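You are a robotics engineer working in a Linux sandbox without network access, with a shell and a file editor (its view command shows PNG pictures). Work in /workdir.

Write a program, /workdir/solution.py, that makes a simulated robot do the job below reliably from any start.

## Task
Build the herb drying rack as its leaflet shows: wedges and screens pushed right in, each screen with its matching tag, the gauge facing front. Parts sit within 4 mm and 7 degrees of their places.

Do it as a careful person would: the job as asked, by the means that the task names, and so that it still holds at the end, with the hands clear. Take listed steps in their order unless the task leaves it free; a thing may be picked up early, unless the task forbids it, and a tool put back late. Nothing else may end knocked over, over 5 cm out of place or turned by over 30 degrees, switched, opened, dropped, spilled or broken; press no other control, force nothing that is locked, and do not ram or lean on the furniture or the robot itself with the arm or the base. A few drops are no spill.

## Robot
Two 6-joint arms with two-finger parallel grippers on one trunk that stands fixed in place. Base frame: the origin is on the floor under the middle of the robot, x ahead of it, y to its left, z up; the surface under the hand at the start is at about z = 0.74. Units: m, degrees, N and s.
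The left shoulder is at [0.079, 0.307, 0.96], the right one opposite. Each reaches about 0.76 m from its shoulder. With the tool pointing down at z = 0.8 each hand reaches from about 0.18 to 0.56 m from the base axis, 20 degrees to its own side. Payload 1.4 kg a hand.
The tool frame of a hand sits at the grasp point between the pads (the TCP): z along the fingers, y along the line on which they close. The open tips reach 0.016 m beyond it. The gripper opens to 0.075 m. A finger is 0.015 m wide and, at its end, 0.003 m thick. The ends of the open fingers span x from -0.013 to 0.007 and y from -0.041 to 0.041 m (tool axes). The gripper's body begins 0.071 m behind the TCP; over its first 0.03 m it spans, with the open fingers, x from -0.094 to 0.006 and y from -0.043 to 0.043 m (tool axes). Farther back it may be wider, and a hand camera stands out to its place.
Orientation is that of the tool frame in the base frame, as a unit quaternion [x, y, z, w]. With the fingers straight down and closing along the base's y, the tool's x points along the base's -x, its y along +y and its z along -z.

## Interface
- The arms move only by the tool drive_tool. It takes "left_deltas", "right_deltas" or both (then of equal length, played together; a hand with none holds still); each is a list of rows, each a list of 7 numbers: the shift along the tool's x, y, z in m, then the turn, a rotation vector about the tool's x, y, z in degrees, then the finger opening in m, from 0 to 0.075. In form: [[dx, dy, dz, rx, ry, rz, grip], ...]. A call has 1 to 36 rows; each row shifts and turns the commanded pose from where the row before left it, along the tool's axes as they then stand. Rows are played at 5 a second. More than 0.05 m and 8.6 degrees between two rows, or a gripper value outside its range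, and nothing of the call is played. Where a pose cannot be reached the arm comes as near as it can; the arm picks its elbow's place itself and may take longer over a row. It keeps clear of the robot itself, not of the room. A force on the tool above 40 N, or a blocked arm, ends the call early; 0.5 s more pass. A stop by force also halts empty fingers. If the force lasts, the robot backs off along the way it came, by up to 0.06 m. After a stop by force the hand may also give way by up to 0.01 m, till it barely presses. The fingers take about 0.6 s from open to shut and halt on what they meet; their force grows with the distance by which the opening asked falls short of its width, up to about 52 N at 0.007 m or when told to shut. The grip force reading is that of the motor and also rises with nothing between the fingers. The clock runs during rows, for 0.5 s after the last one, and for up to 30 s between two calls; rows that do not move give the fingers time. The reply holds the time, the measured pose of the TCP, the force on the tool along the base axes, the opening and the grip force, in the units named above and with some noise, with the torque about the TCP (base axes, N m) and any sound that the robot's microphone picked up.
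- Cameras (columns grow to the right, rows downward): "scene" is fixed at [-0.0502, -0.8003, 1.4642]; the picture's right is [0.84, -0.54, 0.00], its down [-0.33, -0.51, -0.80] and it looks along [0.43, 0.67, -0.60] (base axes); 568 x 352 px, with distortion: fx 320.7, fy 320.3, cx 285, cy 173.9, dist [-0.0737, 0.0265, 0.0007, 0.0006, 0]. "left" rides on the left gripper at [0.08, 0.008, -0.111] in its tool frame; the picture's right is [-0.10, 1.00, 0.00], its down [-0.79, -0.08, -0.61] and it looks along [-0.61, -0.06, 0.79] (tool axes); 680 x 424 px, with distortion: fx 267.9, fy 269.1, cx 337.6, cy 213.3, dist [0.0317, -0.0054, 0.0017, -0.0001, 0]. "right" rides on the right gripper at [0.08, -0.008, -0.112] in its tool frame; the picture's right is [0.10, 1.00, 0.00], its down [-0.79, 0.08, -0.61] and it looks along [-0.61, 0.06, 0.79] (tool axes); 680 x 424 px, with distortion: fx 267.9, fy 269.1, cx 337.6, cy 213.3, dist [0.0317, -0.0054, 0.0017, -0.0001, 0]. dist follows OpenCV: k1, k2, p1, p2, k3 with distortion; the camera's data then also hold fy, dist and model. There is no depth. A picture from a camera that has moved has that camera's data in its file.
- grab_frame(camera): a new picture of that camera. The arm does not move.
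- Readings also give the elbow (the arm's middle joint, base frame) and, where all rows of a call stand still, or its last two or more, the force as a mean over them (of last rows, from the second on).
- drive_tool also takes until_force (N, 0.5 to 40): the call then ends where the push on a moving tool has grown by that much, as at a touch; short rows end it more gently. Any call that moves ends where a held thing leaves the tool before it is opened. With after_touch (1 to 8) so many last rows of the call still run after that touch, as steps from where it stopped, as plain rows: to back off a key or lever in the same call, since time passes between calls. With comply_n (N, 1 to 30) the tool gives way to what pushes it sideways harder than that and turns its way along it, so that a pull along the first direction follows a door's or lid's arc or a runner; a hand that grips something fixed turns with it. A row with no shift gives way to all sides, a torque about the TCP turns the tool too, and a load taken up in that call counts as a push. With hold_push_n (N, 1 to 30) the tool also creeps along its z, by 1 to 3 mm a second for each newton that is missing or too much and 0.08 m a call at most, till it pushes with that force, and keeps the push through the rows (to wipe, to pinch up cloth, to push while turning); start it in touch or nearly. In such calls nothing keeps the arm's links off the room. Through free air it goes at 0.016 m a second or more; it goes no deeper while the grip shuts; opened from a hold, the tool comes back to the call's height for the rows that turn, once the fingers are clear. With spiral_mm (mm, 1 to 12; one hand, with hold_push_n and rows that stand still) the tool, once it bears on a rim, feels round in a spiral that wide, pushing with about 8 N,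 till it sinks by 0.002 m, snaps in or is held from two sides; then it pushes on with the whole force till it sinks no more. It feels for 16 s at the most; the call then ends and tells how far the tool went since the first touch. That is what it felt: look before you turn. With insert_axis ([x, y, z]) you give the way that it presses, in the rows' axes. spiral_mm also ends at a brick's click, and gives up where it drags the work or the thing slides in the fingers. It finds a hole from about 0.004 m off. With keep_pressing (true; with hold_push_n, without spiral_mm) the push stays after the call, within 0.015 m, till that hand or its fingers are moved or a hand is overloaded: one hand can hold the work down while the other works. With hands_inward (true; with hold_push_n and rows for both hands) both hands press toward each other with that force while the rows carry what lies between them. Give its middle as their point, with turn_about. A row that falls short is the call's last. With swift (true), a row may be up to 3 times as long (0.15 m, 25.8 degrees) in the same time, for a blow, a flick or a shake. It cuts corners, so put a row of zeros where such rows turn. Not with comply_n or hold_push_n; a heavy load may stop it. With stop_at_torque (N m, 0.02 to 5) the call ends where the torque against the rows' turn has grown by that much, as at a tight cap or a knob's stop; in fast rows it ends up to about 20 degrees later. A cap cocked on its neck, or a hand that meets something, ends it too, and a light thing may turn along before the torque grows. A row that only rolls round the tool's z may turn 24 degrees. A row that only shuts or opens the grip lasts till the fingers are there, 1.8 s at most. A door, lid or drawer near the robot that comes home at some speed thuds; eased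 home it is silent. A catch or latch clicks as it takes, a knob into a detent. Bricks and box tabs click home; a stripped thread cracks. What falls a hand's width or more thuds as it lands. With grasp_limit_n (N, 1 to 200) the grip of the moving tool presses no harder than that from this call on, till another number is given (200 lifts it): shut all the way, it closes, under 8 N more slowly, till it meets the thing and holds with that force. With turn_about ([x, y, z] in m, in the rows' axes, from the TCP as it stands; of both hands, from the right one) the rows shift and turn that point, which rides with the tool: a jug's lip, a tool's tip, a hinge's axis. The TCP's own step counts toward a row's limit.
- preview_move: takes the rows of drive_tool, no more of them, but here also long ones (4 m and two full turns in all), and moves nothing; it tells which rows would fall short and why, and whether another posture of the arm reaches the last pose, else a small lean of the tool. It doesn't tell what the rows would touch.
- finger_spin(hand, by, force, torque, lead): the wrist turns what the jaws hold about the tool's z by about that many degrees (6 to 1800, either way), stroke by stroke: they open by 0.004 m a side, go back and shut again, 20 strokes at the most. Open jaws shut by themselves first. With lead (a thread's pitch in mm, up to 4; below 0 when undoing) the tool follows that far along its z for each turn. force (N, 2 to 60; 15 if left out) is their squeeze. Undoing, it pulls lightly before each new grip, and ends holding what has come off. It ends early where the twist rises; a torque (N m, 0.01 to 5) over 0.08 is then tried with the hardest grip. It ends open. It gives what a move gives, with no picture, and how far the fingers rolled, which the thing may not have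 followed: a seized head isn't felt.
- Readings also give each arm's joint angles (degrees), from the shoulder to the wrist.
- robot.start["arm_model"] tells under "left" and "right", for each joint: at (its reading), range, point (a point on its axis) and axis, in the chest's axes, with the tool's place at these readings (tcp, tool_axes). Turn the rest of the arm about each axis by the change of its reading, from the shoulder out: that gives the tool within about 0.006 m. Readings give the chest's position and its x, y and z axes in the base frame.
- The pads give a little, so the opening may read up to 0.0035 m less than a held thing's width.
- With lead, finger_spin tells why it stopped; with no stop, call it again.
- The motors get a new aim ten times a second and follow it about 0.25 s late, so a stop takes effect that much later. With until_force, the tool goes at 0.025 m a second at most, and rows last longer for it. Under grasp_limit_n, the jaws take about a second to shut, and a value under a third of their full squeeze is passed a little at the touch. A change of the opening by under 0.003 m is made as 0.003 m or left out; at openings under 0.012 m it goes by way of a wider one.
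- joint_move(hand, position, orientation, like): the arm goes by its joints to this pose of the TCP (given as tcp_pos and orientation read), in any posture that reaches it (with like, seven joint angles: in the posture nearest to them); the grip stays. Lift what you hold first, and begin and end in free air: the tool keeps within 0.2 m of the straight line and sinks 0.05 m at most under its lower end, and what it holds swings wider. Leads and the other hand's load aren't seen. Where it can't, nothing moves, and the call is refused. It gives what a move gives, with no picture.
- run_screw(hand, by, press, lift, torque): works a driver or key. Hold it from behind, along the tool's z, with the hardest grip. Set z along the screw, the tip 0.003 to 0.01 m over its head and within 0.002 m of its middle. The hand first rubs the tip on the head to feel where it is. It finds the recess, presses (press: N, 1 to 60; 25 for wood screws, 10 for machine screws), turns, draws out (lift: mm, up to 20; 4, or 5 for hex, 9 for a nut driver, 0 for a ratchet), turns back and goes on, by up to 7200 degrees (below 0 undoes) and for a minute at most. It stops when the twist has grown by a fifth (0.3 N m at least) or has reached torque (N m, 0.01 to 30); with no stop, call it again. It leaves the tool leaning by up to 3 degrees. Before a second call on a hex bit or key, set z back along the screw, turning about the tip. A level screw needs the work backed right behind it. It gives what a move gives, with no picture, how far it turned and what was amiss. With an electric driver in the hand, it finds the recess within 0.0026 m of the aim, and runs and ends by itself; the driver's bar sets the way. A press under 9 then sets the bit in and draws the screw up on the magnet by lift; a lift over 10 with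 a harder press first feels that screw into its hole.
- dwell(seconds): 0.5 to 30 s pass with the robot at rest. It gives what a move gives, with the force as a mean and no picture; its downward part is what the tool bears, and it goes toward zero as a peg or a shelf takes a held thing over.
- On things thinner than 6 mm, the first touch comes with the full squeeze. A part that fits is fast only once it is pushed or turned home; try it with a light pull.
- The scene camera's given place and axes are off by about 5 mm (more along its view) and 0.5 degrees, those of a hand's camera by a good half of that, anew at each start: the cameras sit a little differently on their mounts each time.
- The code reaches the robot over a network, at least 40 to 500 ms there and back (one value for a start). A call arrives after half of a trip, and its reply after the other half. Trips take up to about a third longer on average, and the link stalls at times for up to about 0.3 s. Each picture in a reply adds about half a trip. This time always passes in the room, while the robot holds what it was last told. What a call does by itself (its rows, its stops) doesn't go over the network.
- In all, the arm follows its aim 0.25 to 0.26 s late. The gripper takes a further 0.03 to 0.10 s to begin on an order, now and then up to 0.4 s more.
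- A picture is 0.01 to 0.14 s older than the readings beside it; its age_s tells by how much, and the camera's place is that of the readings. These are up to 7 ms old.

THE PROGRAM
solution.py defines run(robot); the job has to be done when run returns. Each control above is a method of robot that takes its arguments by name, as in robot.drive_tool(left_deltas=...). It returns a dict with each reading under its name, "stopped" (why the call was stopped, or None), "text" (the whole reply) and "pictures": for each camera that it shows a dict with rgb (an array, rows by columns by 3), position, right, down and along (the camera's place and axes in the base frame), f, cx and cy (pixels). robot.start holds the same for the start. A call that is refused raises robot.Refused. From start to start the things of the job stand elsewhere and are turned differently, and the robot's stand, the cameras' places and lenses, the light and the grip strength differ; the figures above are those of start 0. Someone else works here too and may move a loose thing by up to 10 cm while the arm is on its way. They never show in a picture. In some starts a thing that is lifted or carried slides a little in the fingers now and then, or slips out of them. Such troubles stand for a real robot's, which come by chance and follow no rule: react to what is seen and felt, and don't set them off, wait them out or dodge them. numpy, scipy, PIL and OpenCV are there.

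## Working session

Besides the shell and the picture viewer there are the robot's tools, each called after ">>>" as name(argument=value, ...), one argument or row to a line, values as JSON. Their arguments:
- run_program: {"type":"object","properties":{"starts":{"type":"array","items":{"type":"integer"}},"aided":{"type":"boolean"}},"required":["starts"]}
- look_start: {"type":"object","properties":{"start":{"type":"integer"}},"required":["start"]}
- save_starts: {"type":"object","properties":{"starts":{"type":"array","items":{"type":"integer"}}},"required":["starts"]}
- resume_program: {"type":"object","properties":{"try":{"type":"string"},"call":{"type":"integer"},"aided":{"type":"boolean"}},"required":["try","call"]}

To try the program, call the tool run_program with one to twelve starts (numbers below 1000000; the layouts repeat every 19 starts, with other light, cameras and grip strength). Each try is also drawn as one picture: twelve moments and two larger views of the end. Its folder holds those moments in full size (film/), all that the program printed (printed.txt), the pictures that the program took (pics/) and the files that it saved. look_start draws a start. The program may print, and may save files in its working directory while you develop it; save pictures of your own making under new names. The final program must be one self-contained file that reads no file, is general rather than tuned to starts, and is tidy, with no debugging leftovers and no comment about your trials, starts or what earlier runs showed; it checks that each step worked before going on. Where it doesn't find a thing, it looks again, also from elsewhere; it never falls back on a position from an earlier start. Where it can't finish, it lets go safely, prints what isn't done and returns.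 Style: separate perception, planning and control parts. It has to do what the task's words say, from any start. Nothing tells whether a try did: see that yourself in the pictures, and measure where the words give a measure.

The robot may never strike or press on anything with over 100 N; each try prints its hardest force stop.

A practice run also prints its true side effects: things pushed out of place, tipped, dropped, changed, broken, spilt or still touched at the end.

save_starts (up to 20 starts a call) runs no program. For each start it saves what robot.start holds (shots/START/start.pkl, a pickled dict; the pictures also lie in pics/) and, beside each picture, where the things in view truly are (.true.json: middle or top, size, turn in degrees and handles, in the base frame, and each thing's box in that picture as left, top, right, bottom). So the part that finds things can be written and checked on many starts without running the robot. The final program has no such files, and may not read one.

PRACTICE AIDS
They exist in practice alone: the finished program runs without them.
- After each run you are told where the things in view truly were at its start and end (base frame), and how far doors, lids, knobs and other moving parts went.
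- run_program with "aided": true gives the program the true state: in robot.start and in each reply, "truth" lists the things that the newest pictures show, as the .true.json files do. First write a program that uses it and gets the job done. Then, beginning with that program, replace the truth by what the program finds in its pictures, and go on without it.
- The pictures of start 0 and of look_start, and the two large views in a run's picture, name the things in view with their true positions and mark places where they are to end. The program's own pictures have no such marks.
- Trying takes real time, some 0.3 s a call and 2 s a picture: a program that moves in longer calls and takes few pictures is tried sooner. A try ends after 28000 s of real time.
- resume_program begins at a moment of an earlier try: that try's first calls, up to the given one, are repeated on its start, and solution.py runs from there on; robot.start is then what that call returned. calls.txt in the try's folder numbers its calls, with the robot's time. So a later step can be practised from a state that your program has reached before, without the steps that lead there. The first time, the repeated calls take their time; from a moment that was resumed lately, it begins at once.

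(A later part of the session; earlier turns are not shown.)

```bash
cd /workdir; cat src/44_world.py; cat dev/rp.py; cat dev/run_steps.py
```

```text
# ==================================================================================================
# Perception: fitting the estimate to pictures
# ==================================================================================================

USUAL_BOARD = shift_mm(445, -40, 752)
BOARD_SPREAD = spread((60, 90, 1), (0.02, 0.02, 5))
SEARCH_ABOVE = 2.5          # pixels of doubt from which edges are no longer matched without a search
EDGE_SIGMAS = (2.5, 2, 1.6, 1.3, 1, 1, 0.8, 0.8)
SURELY_THERE, LIKELY_THERE, HARDLY_THERE = 0.85, 0.6, 0.3
GOOD_FIT, CLEARLY_BETTER = 0.35, 0.25
GOOD_PICTURE = 0.4
TELLING_EXTENT = 120        # pixels of edges, fewer of which can't tell one pose from another
LARGE_EXTENT = 300
FRESH_GRIP = spread((1.5, 0.5, 1.5), (0.5, 2.5, 0.5))
LIGHT_GRIP = spread((1.2, 0.5, 1.2), (0.5, 0.7, 0.5))
RACK_SHIFT = spread((8, 8, 0), (0, 0, 4))
HEAVY_SLIDE = spread((7, 0.2, 7), (0.2, 12, 0.2))
LIGHT_SLIDE = spread((7, 0.2, 7), (0.2, 0.4, 0.2))


def read_tool(reply, side):
    return make_pose(reply[side + "_tcp_pos"], Rotation.from_quat(reply[side + "_orientation"]).as_matrix())


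def read_joints(reply, side):
    return solve_joints(invert(ARM_ROOTS[side]) @ read_tool(reply, side))


def hand_hulls(opening):
    """The faces of convex solids that cover a hand's fingers and body."""
    fingers = [(hull + opening / 2 * Y) * (1, side, 1) for hull in FINGER_HULLS for side in (1, -1)]
    return [np.unique(ConvexHull(points).equations.round(6), axis=0) - (0, 0, 0, 0.7 * MM)
            for points in [box_corners(HAND_BODY), *fingers]]


@dataclass
class Fit:
    """How a body's expected look agrees with a picture; extent is its visible edges in pixels."""
    edges: float
    colour: float
    extent: float

    @property
    def score(self):
        return min(self.edges + max(0.4 * self.colour, 0.25 * self.colour), 2 * self.edges)

    @staticmethod
    def joined(fits):
        extent = sum(fit.extent for fit in fits)
        edges, colour = sum(np.array([fit.edges, fit.colour]) * fit.extent for fit in fits) / max(extent, 1)
        return Fit(edges, colour, extent)


class Sight:
    """Everything that can hide something from an arm's camera, as it stands at one moment."""

    def __init__(self, world, arm):
        self.lens, self.mount = world.lenses[arm], arm.camera.value
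        self.bodies = [(body.shape, invert(body.pose)) for body in world.bodies if body.known]
        other = world.other_arm(arm)
        self.own_hulls, self.other_hulls = hand_hulls(arm.opening), hand_hulls(other.opening)
        self.other_tool = other.pose
        behind_hand = (SPHERE_LINKS != 6) | (SPHERE_RADII != HAND_BODY_SPHERE)
        self.spheres = sphere_centres(other.links_at(other.joints))[behind_hand], SPHERE_RADII[behind_hand]

    def behind_arms(self, camera, points):
        hidden = spheres_hide(camera[:3, 3], points, *self.spheres)
        for tool, hulls in ((camera @ invert(self.mount), self.own_hulls), (self.other_tool, self.other_hulls)):
            eye, local = place_of(invert(tool), camera[:3, 3]), transform(invert(tool), points)
            for planes in hulls:
                hidden |= hull_hides(eye, local, planes)
        return hidden

    def behind_bodies(self, camera, points):
        points, hidden = points + 1.5 * MM * unit(camera[:3, 3] - points), np.zeros(len(points), bool)
        for shape, back in self.bodies:
            eye, local = place_of(back, camera[:3, 3]), transform(back, points)
            near = boxes_hide(eye, local, shape.bounds) & ~hidden
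            hidden[near] = boxes_hide(eye, local[near], shape.boxes)
        return hidden

    def sees(self, camera, points, free=None):
        """Which points are in view; a picture's free pixels may stand in for the arms."""
        local = transform(invert(camera), points)
        seen = self.lens.shows(local)
        if seen.any():
            seen[seen] = ~self.behind_arms(camera, points[seen]) if free is None else free.take(self.lens.cells(local[seen]))
            seen[seen] = ~self.behind_bodies(camera, points[seen])
        return seen

    def visible(self, camera, body, samples, free=None):
        return samples[self.sees(camera, transform(body.pose, samples.lifted()), free)]

    def hidden_sketch(self, camera, body):
        return [self.behind_bodies(camera, transform(body.pose, samples.lifted())) for samples, _ in body.shape.sketch]

    def free_pixels(self, camera):
        lens = self.lens
        grid = np.stack(np.meshgrid(np.arange(1.5, lens.width, 4), np.arange(1.5, lens.height, 4)), -1)
        hidden = self.behind_arms(camera, transform(camera, lens.rays(grid).reshape(-1, 3))).reshape(grid.shape[:2])
        hidden = cv2.resize(hidden.astype(np.uint8), (lens.width, lens.height), interpolation=cv2.INTER_NEAREST)
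        return lens.usable & (hidden == 0)


class World:
    """What is believed about the robot and the things, and how pictures improve that."""

    def __init__(self, start):
        self.estimate = Estimate()
        self.rng = np.random.default_rng(0)
        self.robot = self.estimate.add(Frame(None, invert(USUAL_BOARD)), np.zeros(6))
        self.estimate.loosen(self.robot, BOARD_SPREAD, np.eye(4))
        self.arms, self.lenses = [Arm(side, self.robot) for side in SIDES], {}
        for arm in self.arms:
            data = start["pictures"][arm.side]
            axes = Rotation.from_matrix(np.column_stack([data["right"], data["down"], data["along"]])).as_matrix()
            arm.camera.value = invert(read_tool(start, arm.side)) @ make_pose(data["position"], axes)
            self.estimate.add_arm(arm)
            arm.joints, self.lenses[arm] = read_joints(start, arm.side), Lens(data)
        self.board = Body("work board", board_shape())
        self.bodies = [self.board]
        self.base = self.add(Body("rack base", base_shape(), None, BASE_PLACE), spread((0.7, 0.7, 0.1), (0, 0, 0.2)))
        self.searching = True           # whether there may be parts in places that aren't known
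        self.disturbed = False          # whether the rack has been touched
        self.seats = leaflet_seats()
        self.parts = [self.add(Part(seat.kind), np.zeros(6)) for seat in self.seats]

    def add(self, body, spreads):
        self.bodies.append(body)
        return self.estimate.add(body, spreads)

    def lose(self, part):
        """Takes a part, and all that it holds, to be no longer where it was."""
        for other in self.held_by(part):
            self.lose(other)
        if part.seat is not None:
            part.seat.part, part.seat.done = None, False
        part.value, part.lost_at = part.pose, part.centre
        part.parent, part.seat, part.known = None, None, False

    def holders_of(self, seat):
        return [holder.part for holder in seat.holders] or [self.base]

    def held_by(self, part):
        return [other for other in self.parts if other.seat is not None and part.seat in other.seat.holders]

    def other_arm(self, arm):
        return next(other for other in self.arms if other is not arm)

    def load_of(self, arm):
        return next((body for body in self.bodies if body.parent is arm), None)

    @property
    def rack(self):
        return [self.base, *(part for part in self.parts if part.seat and not part.held)]

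    def sway_modes(self):
        """The groups of seated parts that lean together, each with the change of all unknowns for a radian."""
        seated = self.rack[1:]
        frames = [part for part in seated if not part.seat.holders]
        for group in [seated] if len(seated) > len(frames) else [[frame] for frame in frames]:
            mode = np.zeros(self.estimate.size)
            for part in (part for part in group if len(part.seat.holders) != 1):
                _, y, z = part.pose[:3, 3]
                twist = (0, SWAY_PIVOT, -y, 1, 0, 0) if part in frames else (0, SWAY_PIVOT - z, 0, 0, 0, 0)
                mode[part.slot] = adjoint(invert(part.pose)) @ (twist - part.jacobian(len(mode)) @ mode)
            yield group, mode

    def doubt_seating(self, part, distance):
        """Allows for a part having moved in its seat, above all along its way."""
        self.estimate.loosen(part, distance * np.pad(np.abs(part.kind.way) + 0.1, (0, 3), constant_values=1.3), part.pose)

    def touch_rack(self):
        """Allows for the rack, and what slides in it, having been moved a little."""
        self.disturbed = True
        self.estimate.loosen(self.base, 0.05 * RACK_SHIFT, self.base.pose)
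        for part in self.rack[1:]:
            self.doubt_seating(part, 0.5 * MM * part.kind.slides)
        for _, mode in self.sway_modes():
            self.estimate.covariance += (0.2 * DEG) ** 2 * np.outer(mode, mode)

    def picture(self, arm, rgb):
        return Picture(rgb, self.lenses[arm], arm, Sight(self, arm).free_pixels(arm.camera.pose))

    def fit_of(self, picture, body, sight=None):
        sight, camera = sight or Sight(self, picture.arm), picture.pose
        edges, faces = (sight.visible(camera, body, samples, picture.free).moved(body.pose)
                        for samples in (body.shape.edges, body.shape.sketch[1][0]))
        if len(edges) < 8:
            return Fit(0.0, 0.0, 0.0)
        _, normals, _, _, along = edge_geometry(picture.lens, camera, edges)
        bins = direction_bins(normals[:, 0], normals[:, 1])
        evidence = picture.edge_evidence(bins, transform(invert(camera), edges.points), 1)
        colour = sum(picture.paint_evidence(paint, transform(invert(camera), faces.points[faces.labels == paint]), 1).sum()
                     for paint in np.unique(faces.labels))
        return Fit(evidence @ along / along.sum(), colour / max(len(faces), 5), along.sum() * body.shape.spacing)

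    def _doubt(self, arm, edges, covariance):
        """By how many pixels edges may lie from where they are expected, at one standard deviation."""
        rows = edge_geometry(self.lenses[arm], arm.camera.pose, edges)[2]
        return float(np.sqrt(np.percentile(((rows @ covariance) * rows).sum(1), 80)))

    def _search(self, picture, sight, bodies, covariance, doubt):
        """The move, in the board's frame, that best lays a rigid group of bodies on a picture."""
        picture.pose, axes = picture.arm.camera.pose, make_pose(bodies[0].centre)
        mapping = adjoint(invert(axes))
        root = np.linalg.cholesky(mapping @ covariance @ mapping.T + 1e-12 * np.eye(6))
        placed = [(body.shape, invert(axes) @ body.pose, sight.hidden_sketch(picture.pose, body)) for body in bodies]
        gain = 400 if bodies[0] is self.board else 50 / bodies[0].shape.radius

        def score(rows, sigma):
            changes = axes @ twist_pose(rows @ root.T)
            fit = sum(match_scores(shape, changes @ pose, picture, sigma, hidden) * shape.radius for shape, pose, hidden in placed)
            return gain * fit - 0.5 * (rows ** 2).sum(1)

        coarsest = max(doubt, 5) if bodies[0] is self.board else 5
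        sigmas = [sigma for sigma in (16, 8, 4, 2) if sigma < coarsest for _ in range(4)]
        samples = self.rng.normal(size=(int(np.clip(500 * doubt, 2000, 8000)), 6))
        best = climb_peaks(score, samples, np.full(6, 0.8), sigmas + [2, 2], self.rng, 2 * len(sigmas) - 4)[0][0]
        return axes @ twist_pose(root @ best) @ invert(axes)

    def _rough_fit(self, picture, sight, bodies, values, correction, forced):
        """Searches for a group of bodies, led by the first, if its place in the picture is in doubt;
        returns the new correction."""
        arm, estimate, frame = picture.arm, self.estimate, bodies[0]
        edges = [sight.visible(arm.camera.pose, body, body.shape.sketch[0][0]).moved(body.pose) for body in bodies]
        bodies, edges = [b for b, e in zip(bodies, edges) if len(e) > 15 or b is self.board], Samples.joined(edges)
        if not bodies or len(edges) < 15:
            return correction
        unknowns = slice(0, estimate.size) if frame is self.board else frame.slot
        prior = estimate.covariance[unknowns, unknowns]
        jacobian = estimate.relative_jacobian(frame, arm.camera)[:, unknowns]
        covariance = jacobian @ prior @ jacobian.T
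        doubt = self._doubt(arm, edges, covariance)
        if doubt < SEARCH_ABOVE and not forced:
            return correction
        change = self._search(picture, sight, bodies, covariance * (4 if forced else 1), doubt)
        wanted, correction = invert(arm.camera.pose) @ change @ frame.pose, correction.copy()
        for _ in range(4):
            jacobian = estimate.relative_jacobian(frame, arm.camera, frame.pose)[:, unknowns]
            missing = pose_twist(invert(frame.pose) @ arm.camera.pose @ wanted) + jacobian @ correction[unknowns]
            correction[unknowns] = prior @ jacobian.T @ np.linalg.solve(jacobian @ prior @ jacobian.T + 1e-10 * np.eye(6), missing)
            estimate.apply(values, correction)
        return correction

    def _fit_edges(self, picture, bodies, forced):
        """Moves all unknowns to where the bodies' edges lie on the picture's; returns their covariance."""
        arm, estimate = picture.arm, self.estimate
        values, correction, sight = estimate.values(), np.zeros(estimate.size), Sight(self, arm)
        for body in bodies:
            group = [b for b in bodies if not b.held] if body is self.board else [body]
            correction = self._rough_fit(picture, sight, group, values, correction, forced and body is self.board)
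        for step, sigma in enumerate(EDGE_SIGMAS):
            if step % 4 == 0:
                sight = Sight(self, arm)
                seen = [(body, sight.visible(arm.camera.pose, body, body.shape.edges)) for body in bodies]
            information, pull = np.zeros((estimate.size, estimate.size)), np.zeros(estimate.size)
            for body, edges in seen:
                if len(edges) >= 8:
                    matrix, vector = edge_equations(picture, arm.camera.pose, body, edges, sigma)
                    jacobian = estimate.relative_jacobian(body, arm.camera)
                    information += jacobian.T @ matrix @ jacobian
                    pull += jacobian.T @ vector
            covariance = estimate.narrowed(information)
            correction = covariance @ (pull + information @ correction)
            estimate.apply(values, correction)
        picture.pose = arm.camera.pose
        return covariance

    def _match(self, picture):
        """Fits the estimate to a picture.  Bodies that aren't where they were thought to be are left
        out.  Sets picture.fits, and returns whether the picture could be matched at all."""
        values, bodies = self.estimate.values(), [body for body in self.bodies if body.known]
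        forced = False
        for _ in range(4):
            covariance = self._fit_edges(picture, bodies, forced)
            sight = Sight(self, picture.arm)
            fits = {body: self.fit_of(picture, body, sight) for body in bodies}
            picture.fits.update(fits)
            matched = Fit.joined(fits.values()).edges > GOOD_PICTURE
            astray = [body for body in bodies[1:] if fits[body].extent and fits[body].score < GOOD_FIT]
            if matched and not astray:
                self.estimate.covariance = covariance
                return True
            self.estimate.apply(values, np.zeros(self.estimate.size))
            if forced and not matched and not astray:
                break
            if matched or forced:
                bodies = [body for body in bodies if body not in astray]
            forced = not matched
        picture.pose = picture.arm.camera.pose
        return False

    def _mode_scores(self, picture, group, modes):
        """Rates rows of amounts of some changes of the unknowns by how well a group of bodies then fits a picture."""
        sight = Sight(self, picture.arm)
        placed = [(body.shape, body.pose, modes @ body.jacobian(self.estimate.size).T, sight.hidden_sketch(picture.pose, body))
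                  for body in group]
        return lambda rows, sigma: sum(shape.radius * match_scores(shape, twist_pose(rows @ twists) @ pose, picture, sigma, hidden)
                                       for shape, pose, twists, hidden in placed)

    def _follow_sway(self, picture):
        """Leans the seated parts to where a picture shows them."""
        angles = np.linspace(-5, 5, 81) * DEG
        for group, mode in self.sway_modes():
            angle = angles[np.argmax(self._mode_scores(picture, group, mode[None])(angles[:, None], 2) - 0.1 * np.abs(angles))]
            self.estimate.apply(self.estimate.values(), angle * mode)
            self.estimate.covariance += (0.1 * DEG + min(abs(angle), 0.3 * DEG)) ** 2 * np.outer(mode, mode)

    def _follow_rack(self, picture):
        """Slides the base over the board to where a picture shows the rack."""
        modes = np.vstack([(np.eye(self.estimate.size)[self.base.slot] * RACK_SHIFT[:, None])[RACK_SHIFT > 0],
                           *(2 * DEG * mode for _, mode in self.sway_modes())])
        fit = self._mode_scores(picture, [body for body in self.rack if not body.shape.small], modes)
        samples = self.rng.normal(size=(6000, len(modes))) * self.rng.choice([0.3, 1], (6000, len(modes)))
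        rows, _ = climb_peaks(lambda rows, sigma: fit(rows, sigma) - 0.002 * length(rows), samples, np.full(len(modes), 0.4),
                              [8, 4, 4, 4, 2, 2, 2, 2], self.rng, 8)
        self.estimate.apply(self.estimate.values(), rows[0] @ modes)
        self.estimate.covariance += 0.1 ** 2 * modes.T @ modes

    def _follow_shift(self, picture, belief, part, way, farthest):
        """Looks for a part back along a way in its own axes, and reconsiders a belief if it shows elsewhere."""
        def redraw():
            part.value = value
            self.doubt_seating(part, 1 * MM)

        mode, shifts = np.zeros(self.estimate.size), np.arange(-farthest, 10 * MM, 0.5 * MM)
        mode[part.slot] = np.pad(way, (0, 3))
        group = [part, *(other for other in self.held_by(part) if not other.held)]
        shift = shifts[np.argmax(self._mode_scores(picture, group, mode[None])(shifts[:, None], 2) - 0.2 * np.abs(shifts))]
        value = part.value @ make_pose(shift * way)
        return self._reconsider(picture, belief, redraw, [part], GOOD_PICTURE) if abs(shift) > 1.2 * MM else belief

    def _seek_in_hand(self, picture, belief, part):
        """Looks for a part in all the ways that it can lie between the fingers, and reconsiders a belief with the best."""
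        def values(rows):
            return PAD @ twist_pose(rows * slide) @ invert(PAD) @ part.value

        def score(rows, sigma):
            poses = values(rows)
            off_pads = box_distance(place_of(invert(poses), PAD[:3, 3]), part.shape.boxes).min(1) > 15 * MM
            return match_scores(part.shape, arm.pose @ poses, picture, sigma) - 0.02 * length(rows) - off_pads

        arm, size = part.parent, part.shape.radius / MM
        slide = spread((size / 2.5, 1, size / 2.5), (0.5, 25, 0.5))
        samples = self.rng.normal(size=(40000, 6)) * self.rng.choice([0.1, 0.3, 1], (40000, 6))
        sigmas = [4, 4, 2, 2, 2, 2, 2] if part.shape.small else [8, 8, 4, 4, 4, 2, 2, 2, 2]
        rows, _ = climb_peaks(score, samples, np.array([0.25, 1.5, 0.25, 1.5, 0.25, 1.5]), sigmas, self.rng, 20)
        regrip = partial(self.estimate.reset, part, arm, values(rows[0]), FRESH_GRIP, arm.pose @ PAD)
        self._reconsider(picture, belief, regrip, [part], max(picture.fits[part].score + CLEARLY_BETTER, LIKELY_THERE))

    def doubt_grip(self, part, seen):
        """Allows for a held part having slid: if its own hand's camera has seen it, only along that line of sight."""
        arm = part.parent
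        if seen:
            sight = make_pose(part.centre, aligning(Z, unit(part.centre - arm.camera.pose[:3, 3])))
            self.estimate.loosen(part, spread((0, 0, 4 if part.shape.small else 1), 0), sight)
        else:
            self.estimate.loosen(part, 0.7 * (LIGHT_SLIDE if part.shape.small else HEAVY_SLIDE), arm.pose @ PAD)

    def _reconsider(self, picture, belief, change, bodies, least):
        """Matches a picture anew after a change to the belief before it, and keeps that if some bodies fit clearly better."""
        former = self.estimate.belief(), picture.matched, dict(picture.fits)
        self.estimate.restore(belief)
        picture.pose = picture.arm.camera.pose
        change()
        changed = self.estimate.belief()
        picture.matched = self._match(picture)
        before, after = (Fit.joined([fits[body] for body in bodies]).score for fits in (former[2], picture.fits))
        if after > max(before + 0.05, least):
            return changed
        self.estimate.restore(former[0])
        picture.pose, picture.matched, picture.fits = picture.arm.camera.pose, *former[1:]
        return belief

    def fuse(self, picture, grip_unknown=False):
        """Improves the estimate with a new picture, which may show that a part has slid in its seat or in
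        the other hand, or that the rack has moved."""
        def fits_badly(body):
            return picture.fits[body].extent > LARGE_EXTENT and picture.score_of(body) <= LIKELY_THERE

        self._follow_sway(picture)
        belief, shown = self.estimate.belief(), self.load_of(self.other_arm(picture.arm))
        picture.matched = self._match(picture)
        for part in self.rack[1:]:
            if picture.matched and part.kind.slides and fits_badly(part):
                belief = self._follow_shift(picture, belief, part, part.kind.way, 25 * MM)
        if shown is not None and shown.seat is None and shown.kind.slack and picture.fits[shown].extent > LARGE_EXTENT:
            belief = self._follow_shift(picture, belief, shown, shown.pose[2, :3], 1.4 * shown.kind.slack)
        if self.disturbed and any(map(fits_badly, self.rack)):
            belief = self._reconsider(picture, belief, partial(self._follow_rack, picture), list(picture.fits), 0.0)
        if grip_unknown:
            self._seek_in_hand(picture, belief, shown)

    def lay_on(self, pictures, part, pose, spreads):
        """Takes a part to lie near a pose, fits it to earlier pictures, and returns how well they show it."""
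        axes, row, information = make_pose(place_of(pose, part.shape.centre)), np.zeros(6), np.eye(6)
        root = adjoint(axes) * spreads
        part.parent, part.value, part.known = None, pose, True
        sight = Sight(self, self.arms[0])
        seen = [(picture, sight.visible(picture.pose, part, part.shape.edges, picture.free)) for picture in pictures]
        for sigma in EDGE_SIGMAS:
            information, pull = np.eye(6), -row
            for picture, edges in seen:
                if len(edges) >= 8:
                    matrix, vector = edge_equations(picture, picture.pose, part, edges, sigma)
                    information, pull = information + root.T @ matrix @ root, pull + root.T @ vector
            row = row + np.linalg.solve(information, pull)
            part.value = axes @ twist_pose(spreads * row) @ invert(axes) @ pose
        self.estimate.reset(part, None, part.value, spreads * np.minimum(0.3 + 2 * np.sqrt(np.diag(np.linalg.inv(information))), 1), axes)
        sight = Sight(self, self.arms[0])
        return Fit.joined([self.fit_of(picture, part, sight) for picture in pictures])


"""replay a saved fuse: python3 rp.py RUN N [seeds]"""
import sys; exec(open('/workdir/dev/sol.py').read().split('def run(robot)')[0].split('# ---- dev hooks ----')[0]); exec(open('/workdir/dev/hooks.py').read())
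def load(run,n):
    rig=_restore('/workdir/runs/%s/bad_%03d.pkl'%(run,n)); w=rig.world; arm=w.arms[SIDES.index(_D.ck['side'])]
    return w,arm,w.picture(arm,_D.ck['rgb'])
def saved_picture(w,run,call):
    import glob,json; from PIL import Image
    f=sorted(glob.glob('/workdir/runs/%s/pics/*t.json'%run),key=lambda f:int(_os.path.basename(f).split('_')[0]))[call+1]; j=json.load(open(f)); i=int('right' in f); arm=w.arms[i]
    cam=make_pose(j['position'],Rotation.from_matrix(np.column_stack([j['right'],j['down'],j['along']])).as_matrix())
    if not hasattr(_D,'mounts'): _D.mounts=[a.camera.value for a in World(_D.start).arms]
    w.estimate.arm_moved(arm,solve_joints(invert(ARM_ROOTS[arm.side])@cam@invert(_D.mounts[i])))
    pic=w.picture(arm,np.array(Image.open(f[:-4]+'png').convert('RGB'))); _fuse(w,pic); return pic
if __name__=='__main__':
    _os.chdir('/workdir/v'); _D.save=False
    for seed in range(int(sys.argv[3]) if len(sys.argv)>3 else 1):
        w,arm,pic=load(sys.argv[1],int(sys.argv[2])); w.rng=np.random.default_rng(seed); p=w.load_of(arm)
        if seed==0: _overlay(w,pic,'prior')
        v=p and p.value; w.fuse(pic)
        if p: print(pose_twist(invert(PAD)@p.value@invert(v)@PAD)/(MM,MM,MM,DEG,DEG,DEG))
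        if seed==0: _overlay(w,pic,'post')
    cv2.imwrite('a.png',np.hstack([cv2.imread('o_prior.jpg'),cv2.imread('o_post.jpg')]))
class _Stop(Exception): pass
def run(robot):
    robot=_begin(robot)
    if CK: rig=_restore(CK,robot); world=rig.world
    else: world=World(robot.start); rig=Rig(robot,world)
    _keep_start(); b=Builder(rig); trusted={s for s in world.seats if s.done}; begun=set(trusted); nm=b.next_move; n0=len(begun)
    def next_move():
        seat=next(s for s in world.seats if not s.done)
        if seat in trusted: trusted.remove(seat); seat.done=True; return
        if seat not in begun:
            if len(begun)-n0>=STEPS: raise _Stop()
            if not begun: _report(world)
            begun.add(seat); _log('==== STEP',seat.name); _checkpoint(rig,'%02d'%world.seats.index(seat))
        try: nm()
        except ValueError: _log(_tb.format_exc()[-1500:]); raise
    b.next_move=next_move; gt=b.go_through_steps
    def go(): r=gt(); _log('==== ROUND',r); _checkpoint(rig,'round'); return r
    b.go_through_steps=go
    try:
        b.build(); undone=[s.name for s in world.seats if not s.done]; ok=b.clear_hands(); print('UNDONE' if undone else 'BUILT',undone[:1],ok); _log('==== END',undone[:1],ok)
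    except _Stop: _checkpoint(rig,'stop')
    except Exception: _log(_tb.format_exc()[-1500:]); print("CRASH")
    import resource; _report(world); _log('MEM',resource.getrusage(resource.RUSAGE_SELF).ru_maxrss//1024); _profile()
```

```bash
cd /workdir; cat src/52_grips.py
```

```text
# ==================================================================================================
# Planning: grips, and the way of a part to its seat
# ==================================================================================================

SPARE_OPENING = 10 * MM     # by how much the fingers are wider than a part when they pass it
APPROACH = 24 * MM          # the straight last stretch of a hand's way to a grip
LIFT = 26 * MM
HOVER = 7 * MM              # how far from the mouth of its seat a part is brought
PAD_POINTS = np.array([(x, 0, z) for z in range(-8, 16, 2) for x in range(6, min(z, 15) - 19, -2)]) * MM
LEAST_ROOM, GOOD_ROOM = 2.5 * DEG, 12 * DEG
LEAST_GAP, GOOD_GAP = 0.7 * MM, 6 * MM
FAILURE_COST, REGRIP_COST, HANDOVER_COST, CLASH_COST = 0.5, 1.0, 1.6, 100.0
MISTRUST = 0.04
HANDS_APART = 20 * MM
LETTING_GO_HEIGHTS = np.array([0, 3, 7, 12, 20, 30, 45]) * MM
FIRM_HOLD, WEAK_HOLD = 12, 2        # pad points on a part
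NO_POSTURES = np.zeros((0, 6))


@dataclass
class Grips:
    """One grip or many: the tool's pose in the part's axes, the width held, the length of the straight
    approach, a cost, and the index of the arm."""
    tool: np.ndarray
    width: np.ndarray
    approach: np.ndarray
    cost: np.ndarray
    arm: np.ndarray

    def __len__(self):
        return len(self.cost)

    def __getitem__(self, chosen):
        return Grips(*(values[chosen] for values in vars(self).values()))

    @staticmethod
    def joined(groups):
        return Grips(*map(np.concatenate, zip(*(vars(group).values() for group in groups))))


def pad_cover(shape, tool, width):
    """How many pad points of the finger with fewer lie on a shape."""
    return min((box_distance(transform(tool, PAD_POINTS + side * (width / 2 - 1.5 * MM) * Y), shape.boxes).min(1) < 0).sum()
               for side in (1, -1))


def pinch_grips(shape, pinch):
    """The grips on a pair of faces in which the hand is clear of the rest of the shape."""
    width, spots, solids = pinch.width * MM, np.array(pinch.spots, float), Solids([(np.eye(4), shape.boxes)])
    facing = np.array([make_pose(rotation=aligning(Y, side * pinch.normal)) for side in (1, -1)])
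    turned = facing[:, None] @ turn(Y, np.arange(0, 360, 5) * DEG)
    tools = (make_pose(spots[:, :3] * MM)[:, None, None, None] @ turned[:, :, None] @ make_pose(-PAD_SPOTS)).reshape(-1, 4, 4)
    count = len(tools)
    grips = Grips(tools, np.full(count, width), np.full(count, APPROACH), np.repeat(spots[:, 3], count // len(spots)), np.zeros(count, int))

    def clear(opening, back, gap):
        points, radii = hand_spheres(opening)
        tools = grips.tool @ make_pose(np.multiply.outer(back, -Z))
        return np.concatenate([solids.clearance(transform(batch, points), radii, 2 * gap) > gap for batch in batches(tools)])

    for spare, back in ((4 * MM, 0), (SPARE_OPENING, 0), (SPARE_OPENING, APPROACH)):
        grips = grips[clear(width + spare, back, 1 * MM)]
    for _ in range(5):
        grips.approach += 15 * MM * ~clear(0.0, grips.approach, 7 * MM)
    covers = np.array([pad_cover(shape, tool, width) for tool in grips.tool])
    grips.cost += FIRM_HOLD / np.maximum(covers, 1) + grips.approach
    return grips[covers >= (WEAK_HOLD + 2 if pinch.by_tips else FIRM_HOLD)]


def present_grip(part):
    """A held part's grip as it has turned out, and how many pad points it has on the part."""
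    grip = part.grip
    in_plane = pose_twist(invert(grip.tool @ PAD) @ invert(part.value) @ PAD) * (1, 0, 1, 0, 1, 0)
    cover = pad_cover(part.shape, grip.tool @ PAD @ twist_pose(in_plane) @ invert(PAD), grip.width)
    return replace(grip, tool=invert(part.value), cost=FIRM_HOLD / max(cover, 1)), cover


@cache
def kind_grips(kind):
    """All grips on a kind of part, for each of the arms."""
    grips = Grips.joined([pinch_grips(kind.shape, pinch) for pinch in kind.pinches])
    return Grips.joined([grips, replace(grips, arm=grips.arm + 1)])


@dataclass(eq=False)
class Station:
    """A pose in which a part is taken or let go, the shift from there to free air, and the level of
    the ground.  At a seat, `short` is how far the part then still has to be pushed, and `attitude` how
    it is turned from the seat's axes; in the air, it goes from hand to hand."""
    pose: np.ndarray
    out: np.ndarray
    cost: float = 0.0
    floor: float = TABLE_LEVEL
    seat: Seat = None
    short: float = 0.0
    attitude: np.ndarray = None
    in_air: bool = False

    def tool_poses(self, grips):
        """For each grip, the tool's poses from the approach with open fingers to free air with the part."""
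        there, back = self.pose @ grips.tool, np.multiply.outer(grips.approach, -Z)
        return np.stack([there @ make_pose(back), there @ make_pose(back / 2), there,
                         shifted(there, self.out / 3), shifted(there, self.out)], -3)


@dataclass
class Transfer:
    """One move of a part in one grip; `cost` counts the onward moves to its seat as well."""
    arm: Arm
    grip: Grips
    source: Station
    target: Station
    cost: float
    onward: object = None


def seat_pose(world, seat):
    """Where a seat is, going by the parts that hold it."""
    if not seat.holders:
        return world.base.pose @ seat.nominal
    poses = [holder.part.pose @ invert(holder.nominal) @ seat.nominal for holder in seat.holders]
    if len(poses) == 1:
        return poses[0]
    right, left = (place_of(pose, side * FRAME_OFFSET * MM * Y) for pose, side in zip(poses, (-1, 1)))
    rotation = blend(*poses, [0.5])[0, :3, :3]
    return make_pose((left + right) / 2, aligning(rotation[:, 1], unit(left - right)) @ rotation)


def sway_at(world, seat):
    """How far the leaning of the rack has shifted a seat."""
    return (seat_pose(world, seat) - world.base.pose @ seat.nominal)[:3, 3]


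def stray(world, part):
    """How far a part is beside its place on the base."""
    return length((part.centre - place_of(world.base.pose @ part.seat.nominal, part.shape.centre))[:2])


def misfit(world, part):
    """How far a part sticks out of its seat, and by what distance and angle it is off in all."""
    home, centre = seat_pose(world, part.seat), make_pose(part.shape.centre)
    return (place_of(home, part.shape.centre) - part.centre) @ home[:3, :3] @ part.kind.way, *gap_between(home @ centre, part.pose @ centre)


def assume_seated(world, part, seat, short, doubt):
    """Takes a part to be in a seat, and to stick out of it by about some distance."""
    part.seat, seat.part, holder, way = seat, part, world.holders_of(seat)[0], part.kind.way
    play = spread(0.6 + np.abs(way) * doubt / MM, 1 + doubt / MM if part.shape.small else 0.35)
    world.estimate.reset(part, holder, invert(holder.pose) @ seat_pose(world, seat) @ make_pose(-short * way), play)


def seat_stations(world, seat):
    kind, pose = seat.kind, seat_pose(world, seat)
    return [Station(pose @ make_pose(kind.offset(short)) @ turn(Y, lean) @ symmetry,
                    pose[:3, :3] @ (kind.offset(kind.depth + HOVER + kind.slack) - kind.offset(short)),
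                    0.4 * (short > 0) + 0.4 * (lean != 0), seat=seat, short=short, attitude=turn(Y, lean) @ symmetry)
            for short in kind.shortfalls for lean in kind.leans for symmetry in kind.symmetries]


def resting_stations(world, part, count=260):
    """Free places on the board, and ways to lie there, for a part that has to be gripped anew."""
    shape, rng, tries = part.shape, world.rng, 20 * count
    ways = [(pose, steady) for pose, steady in shape.rests if pose[2, 2] > 0.99 or not part.kind.level]
    picks = rng.integers(len(ways), size=tries)
    rests, steadiness = (np.array(column)[picks] for column in zip(*ways))
    places = rng.uniform(-1, 1, (tries, 3)) * (world.board.shape.bounds[0, 3:] - 20 * MM) * (1, 1, 0)
    poses = make_pose(places) @ turn(Z, rng.uniform(-np.pi, np.pi, tries)) @ rests
    outline = np.vstack([shape.faces.thinned(150).points, shape.probes + (19 if shape.small else 2) * MM * unit(shape.probes - shape.centre)])
    footing = shape.mass_centre + 0.6 * (shape.corners - shape.mass_centre) + 10 * MM * unit(shape.corners - shape.mass_centre)
    free = Ground(world, part, generous=True).under(transform(poses, outline)).max(1) < 1 * MM
    free &= Ground(world, part).under(transform(poses, footing)).min(1) > -1 * MM
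    return [Station(pose, LIFT * Z, REGRIP_COST + (8 * DEG / steady) ** 2, 0.0)
            for pose, steady in zip(poses[free][:count], steadiness[free])]


def handover_stations(world, part, solids, count=200):
    """Poses in free air, between the arms, for a part to change hands in."""
    rng, shape = world.rng, part.shape
    turns = turn(Z, rng.uniform(-np.pi, np.pi, 3 * count))
    if not (part.kind.level and part.pose[2, 2] > 0.7):
        turns = turns @ turn(X, np.arccos(rng.uniform(-1, 1, 3 * count))) @ turns[::-1]
    places = rng.uniform((0.3, -0.12, 0.88), (0.5, 0.12, 1.1), (3 * count, 3))
    poses = world.robot.pose @ make_pose(places) @ turns @ make_pose(-shape.centre)
    free = solids.clearance(transform(poses, shape.probes), np.zeros(len(shape.probes))) > 0.9 * AMPLE
    return [Station(pose, 0 * Z, HANDOVER_COST, in_air=True) for pose in poses[free][:count]]


def shortfall_cost(value, least, good):
    return np.where(value > least, 0.6 * np.clip((good - value) / (good - least), 0, 1) ** 2, np.inf)


def reach_costs(world, station, grips):
    """How awkward each grip is at a station, going by the joints, the ground and the robot's stand alone."""
    costs = np.full(len(grips), np.inf)
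    heights = station.pose[2] @ grips.tool
    lowest = (heights[:, :3] @ HAND_OUTLINE.T).min(1) + heights[:, 3] - np.abs(heights[:, 1]) * grips.width / 2
    cameras = transform(invert(world.robot.pose) @ station.pose, place_of(grips.tool, CAMERA_SPHERE[:3]))
    free = (lowest > station.floor + LEAST_GAP) & (box_distance(cameras, STAND).min(1) > CAMERA_SPHERE[3])
    for index, arm in enumerate(world.arms):
        chosen = (grips.arm == index) & free
        joints, _ = arm.rough_joints_for(station.tool_poses(grips[chosen])[:, ::2])
        costs[chosen] = shortfall_cost(joint_room(joints).min(1), LEAST_ROOM, GOOD_ROOM)
    return costs


def gap_costs(spaces, station, grips):
    """How tight each grip is at a station; `spaces` has each arm's room without the part."""
    costs = np.zeros(len(grips))
    for index, width in set(zip(grips.arm, grips.width)):
        chosen, space = (grips.arm == index) & (grips.width == width), spaces[index]
        joints = space.arm.joints_for(station.tool_poses(grips[chosen]))
        gaps = np.hstack([space.clearance(rows.reshape(-1, 6), opening, limit=GOOD_GAP).reshape(len(rows), -1)
                          for rows, opening in ((joints[:, :3], width + SPARE_OPENING), (joints[:, 3:], width))])
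        costs[chosen] = shortfall_cost(gaps.min(1), LEAST_GAP, GOOD_GAP)
    return costs


def workable(world, part, station):
    """Whether a held part can be brought to a station as it sits in the fingers."""
    arm, (grip, cover) = part.parent, present_grip(part)
    joints, space = arm.joints_for(station.tool_poses(grip)), Space(world, arm, {part: None}, NO_POSTURES)
    gap = min(space.clearance(joints[:3], grip.width + SPARE_OPENING / 2).min(), space.clearance(joints[3:], grip.width).min())
    return gap > -1 * MM and joint_room(joints).min() > 0 and (cover >= WEAK_HOLD or station.seat is None)


def hand_clashes(grips):
    """For each pair of grips, a prohibitive cost unless two hands can have them at once."""
    centres, radii = transform(grips.tool, HAND_LUMPS[:, :3]), HAND_LUMPS[:, 3]
    gaps = np.array([sphere_gaps(centres, radii, own, radii) for own in centres])
    return CLASH_COST * ((gaps < HANDS_APART) | (grips.arm[:, None] == grips.arm))


class Chains:
    """The ways of moving a part from the first of some stations to one at a seat, with changes of grip
    at the others.  costs has a row for each station and a column for each grip; clearances are added to
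    it only as far as they come to matter, and each check at a station makes its unchecked grips seem dearer."""

    def __init__(self, world, part, stations, grips):
        self.world, self.stations, self.grips = world, stations, grips
        self.spaces = [Space(world, arm, {part: None}, NO_POSTURES) for arm in world.arms]
        self.costs = np.array([reach_costs(world, station, grips) for station in stations])
        self.checked, self.mistrust, self.clashes = np.zeros(self.costs.shape, bool), defaultdict(float), None

    def check(self, station, columns):
        fresh = columns[np.isfinite(self.costs[station, columns]) & ~self.checked[station, columns]]
        self.costs[station, fresh] += gap_costs(self.spaces, self.stations[station], self.grips[fresh]) - self.mistrust[station]
        self.checked[station, fresh] = True
        self.costs[station, ~self.checked[station]] += MISTRUST
        self.mistrust[station] += MISTRUST

    def widen(self, stations):
        """Adds stations for changing grip, and keeps only a varied choice of the grips."""
        rng = self.world.rng
        chosen = set(rng.choice(len(self.grips), 250))
        for station, costs in enumerate(self.costs):
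            some = np.argsort(costs + self.grips.cost + rng.exponential(2, len(costs)))[:400 // len(self.costs) + 250]
            self.check(station, some)
            chosen.update(some[np.isfinite(costs[some])][:120])
        chosen = sorted(chosen)
        self.grips, self.stations = self.grips[chosen], self.stations + stations
        self.costs = np.vstack([self.costs[:, chosen], *(reach_costs(self.world, station, self.grips) for station in stations)])
        self.checked, self.clashes = np.pad(self.checked[:, chosen], ((0, len(stations)), (0, 0))), hand_clashes(self.grips)

    def _changes(self, arrived):
        """From the costs of arriving at each station with each grip: for each grip, the least cost of
        going on with it, and the station and the former grip for that."""
        columns = np.arange(len(self.grips))
        former, totals = np.zeros(arrived.shape, int), np.full(arrived.shape, np.inf)
        for row, station in enumerate(self.stations):
            givers = np.flatnonzero(arrived[row] < CLASH_COST)
            if row and station.seat is None and len(givers):
                options = arrived[row, givers, None] + (self.clashes[givers] if station.in_air else 0)
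                former[row], totals[row] = givers[options.argmin(0)], options.min(0) + self.costs[row]
        rows = totals.argmin(0)
        return totals[rows, columns] + self.grips.cost, (rows, former[rows, columns])

    def _cheapest(self, most_moves):
        """The cheapest moves, each as the indices of its two stations and its grip, and their cost."""
        extra, ends = np.array([[s.cost] for s in self.stations]), np.array([[s.seat is not None] for s in self.stations])
        holding, layers, chain, cost = self.costs[0] + self.grips.cost, [], [], CLASH_COST
        while True:
            arrived = holding + self.costs + extra
            target, grip = np.unravel_index(np.where(ends, arrived, np.inf).argmin(), arrived.shape)
            if ends[target] and arrived[target, grip] < cost:
                chain, cost = [], arrived[target, grip]
                for sources, former in reversed(layers):
                    chain.insert(0, (sources[grip], target, grip))
                    target, grip = sources[grip], former[grip]
                chain.insert(0, (0, target, grip))
            if len(layers) + 1 == most_moves:
                return chain, cost
            holding, layer = self._changes(arrived)
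            layers.append(layer)

    def _arms_clash(self, station, pair):
        spheres = []
        for grip in (self.grips[column] for column in pair):
            arm = self.world.arms[grip.arm]
            centres, radii = coarse_spheres(arm, arm.joints_for(station.tool_poses(grip)[:3]), grip.width + SPARE_OPENING)
            spheres += [centres.reshape(-1, 3), radii.ravel()]
        return sphere_gaps(*spheres) < HANDS_APART

    def _confirm(self, chain):
        """Checks what is still unchecked of a chain and of some like it; returns whether nothing was."""
        confirmed = True
        for source, target, grip in chain:
            pair = [source, target]
            for station in pair if not self.checked[pair, grip].all() else ():
                totals = np.where(self.checked[pair].all(0), np.inf, self.costs[pair].sum(0) + self.grips.cost)
                self.check(station, np.union1d(np.argsort(totals)[:24], grip))
                confirmed = False
        for (_, station, giver), (_, _, taker) in zip(chain, chain[1:]):
            if self.stations[station].in_air and self._arms_clash(self.stations[station], (giver, taker)):
                self.clashes[giver, taker], confirmed = CLASH_COST, False
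                self.costs[station] += 0.02
        return confirmed

    def best(self, most_moves, worst=CLASH_COST):
        """The first transfer of the best chain, or None if there is none below some cost."""
        for _ in range(150):
            chain, cost = self._cheapest(most_moves)
            if cost >= worst:
                break
            if self._confirm(chain):
                transfer = None
                for source, target, column in reversed(chain):
                    grip = self.grips[column]
                    transfer = Transfer(self.world.arms[grip.arm], grip, self.stations[source], self.stations[target], cost, transfer)
                return transfer
        return None


def shunning(grips, failed):
    """The grips, with those made dearer that are like some that have failed."""
    likeness = sum((gap_between(grip.tool, grips.tool)[1] < 12 * DEG) & (grips.arm == grip.arm) for grip in failed)
    return replace(grips, cost=grips.cost + FAILURE_COST * likeness ** 2)


def plan_transfer(world, part, seat):
    """The next move of a part, held or not, on its best way to a seat, or None."""
    grips, start = kind_grips(part.kind), Station(part.pose, (LIFT + part.kind.slack) * Z)
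    if part.held:
        grips = Grips.joined([replace(present_grip(part)[0], cost=np.float64(0))[None], grips])
    chains = Chains(world, part, [start, *seat_stations(world, seat)], shunning(grips, seat.failed_grips))
    if part.held:
        shunned, chains.grips.cost[0] = chains.grips.cost[0], 0.0
        chains.costs[0], chains.checked[:, 0] = np.inf, True
        chains.costs[:, 0] = [0.0] + [shunned if workable(world, part, station) else np.inf for station in chains.stations[1:]]
    direct = chains.best(1)
    if direct is not None and direct.cost < REGRIP_COST + 0.7:
        return direct
    chains.widen(resting_stations(world, part) + handover_stations(world, part, chains.spaces[0].solids))
    return chains.best(3, direct.cost if direct else CLASH_COST) or direct


def plan_in_seat(world, part, kind, start, end, short=0.0):
    stations = [Station(start, 0 * Z), Station(end, (start - end)[:3, 3], seat=part.seat, short=short, attitude=np.eye(4))]
    return Chains(world, part, stations, shunning(kind_grips(kind), part.seat.failed_grips)).best(1)


def plan_push(world, part):
    """How a part that sits badly is set straight and, unless that takes a squeeze, pushed home; or None."""
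    short = max(misfit(world, part)[0], 0.0) if part.kind.clamp else 0.0
    return plan_in_seat(world, part, part.kind, part.pose, seat_pose(world, part.seat) @ make_pose(-short * part.kind.way), short)


def plan_squeeze(world, part):
    """How a part is squeezed home, so that the rack ends upright; or None."""
    start = seat_pose(world, part.seat) @ make_pose(-misfit(world, part)[0] / 2 * part.kind.way)
    return plan_in_seat(world, part, part.kind.clamp, start, world.base.pose @ part.seat.nominal)


def plan_setting_aside(world, part):
    """A station at which a held part can be let go: a resting place, or else one as low as may be."""
    resting = sorted(resting_stations(world, part), key=lambda station: station.cost)
    raised = (replace(station, pose=shifted(station.pose, height * Z)) for height in LETTING_GO_HEIGHTS for station in resting)
    return next((station for station in raised if workable(world, part, station)), None)


class Course:
    """The straight way of a held part to a station at its seat, by the estimate as it stands.
    Distances are counted back from the station."""

    def __init__(self, world, part, station):
        self.world, self.part, self.station, self.seat, kind = world, part, station, station.seat, part.kind
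        self.holders = world.holders_of(self.seat)
        self.short, self.mouth = station.short, kind.depth - station.short
        self.tips = np.array(kind.tips) * MM

    @property
    def way(self):
        return seat_pose(self.world, self.seat)[:3, :3] @ self.part.kind.way

    def pose(self, distance):
        return seat_pose(self.world, self.seat) @ make_pose(self.part.kind.offset(distance + self.short)) @ self.station.attitude

    def tool(self, distance):
        return self.pose(distance) @ invert(self.part.value)

    @property
    def sideways(self):
        return abs(self.way[1]) > 0.7

    @property
    def yielding(self):
        """Whether the seat is easily moved by what goes into it."""
        return self.sideways or any(holder.kind.slides for holder in self.seat.holders)

    def give(self):
        """How far the seat may still sway away from a push."""
        return max(LARGEST_SWAY - sway_at(self.world, self.seat) @ self.way, 0.0) * self.sideways

    def held_tips(self):
        return transform(self.part.value, self.tips)

    def push(self, force):
        return self.held_tips().mean(0), force * self.way

    def remaining(self):
        """How far the hindmost tip still has to go."""
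        return ((transform(self.pose(0), self.tips) - transform(self.part.pose, self.tips)) @ self.way).max()

    def astray(self):
        """How far the tips are beside their way."""
        return length((transform(self.pose(self.remaining()), self.tips) - transform(self.part.pose, self.tips)).mean(0))
```

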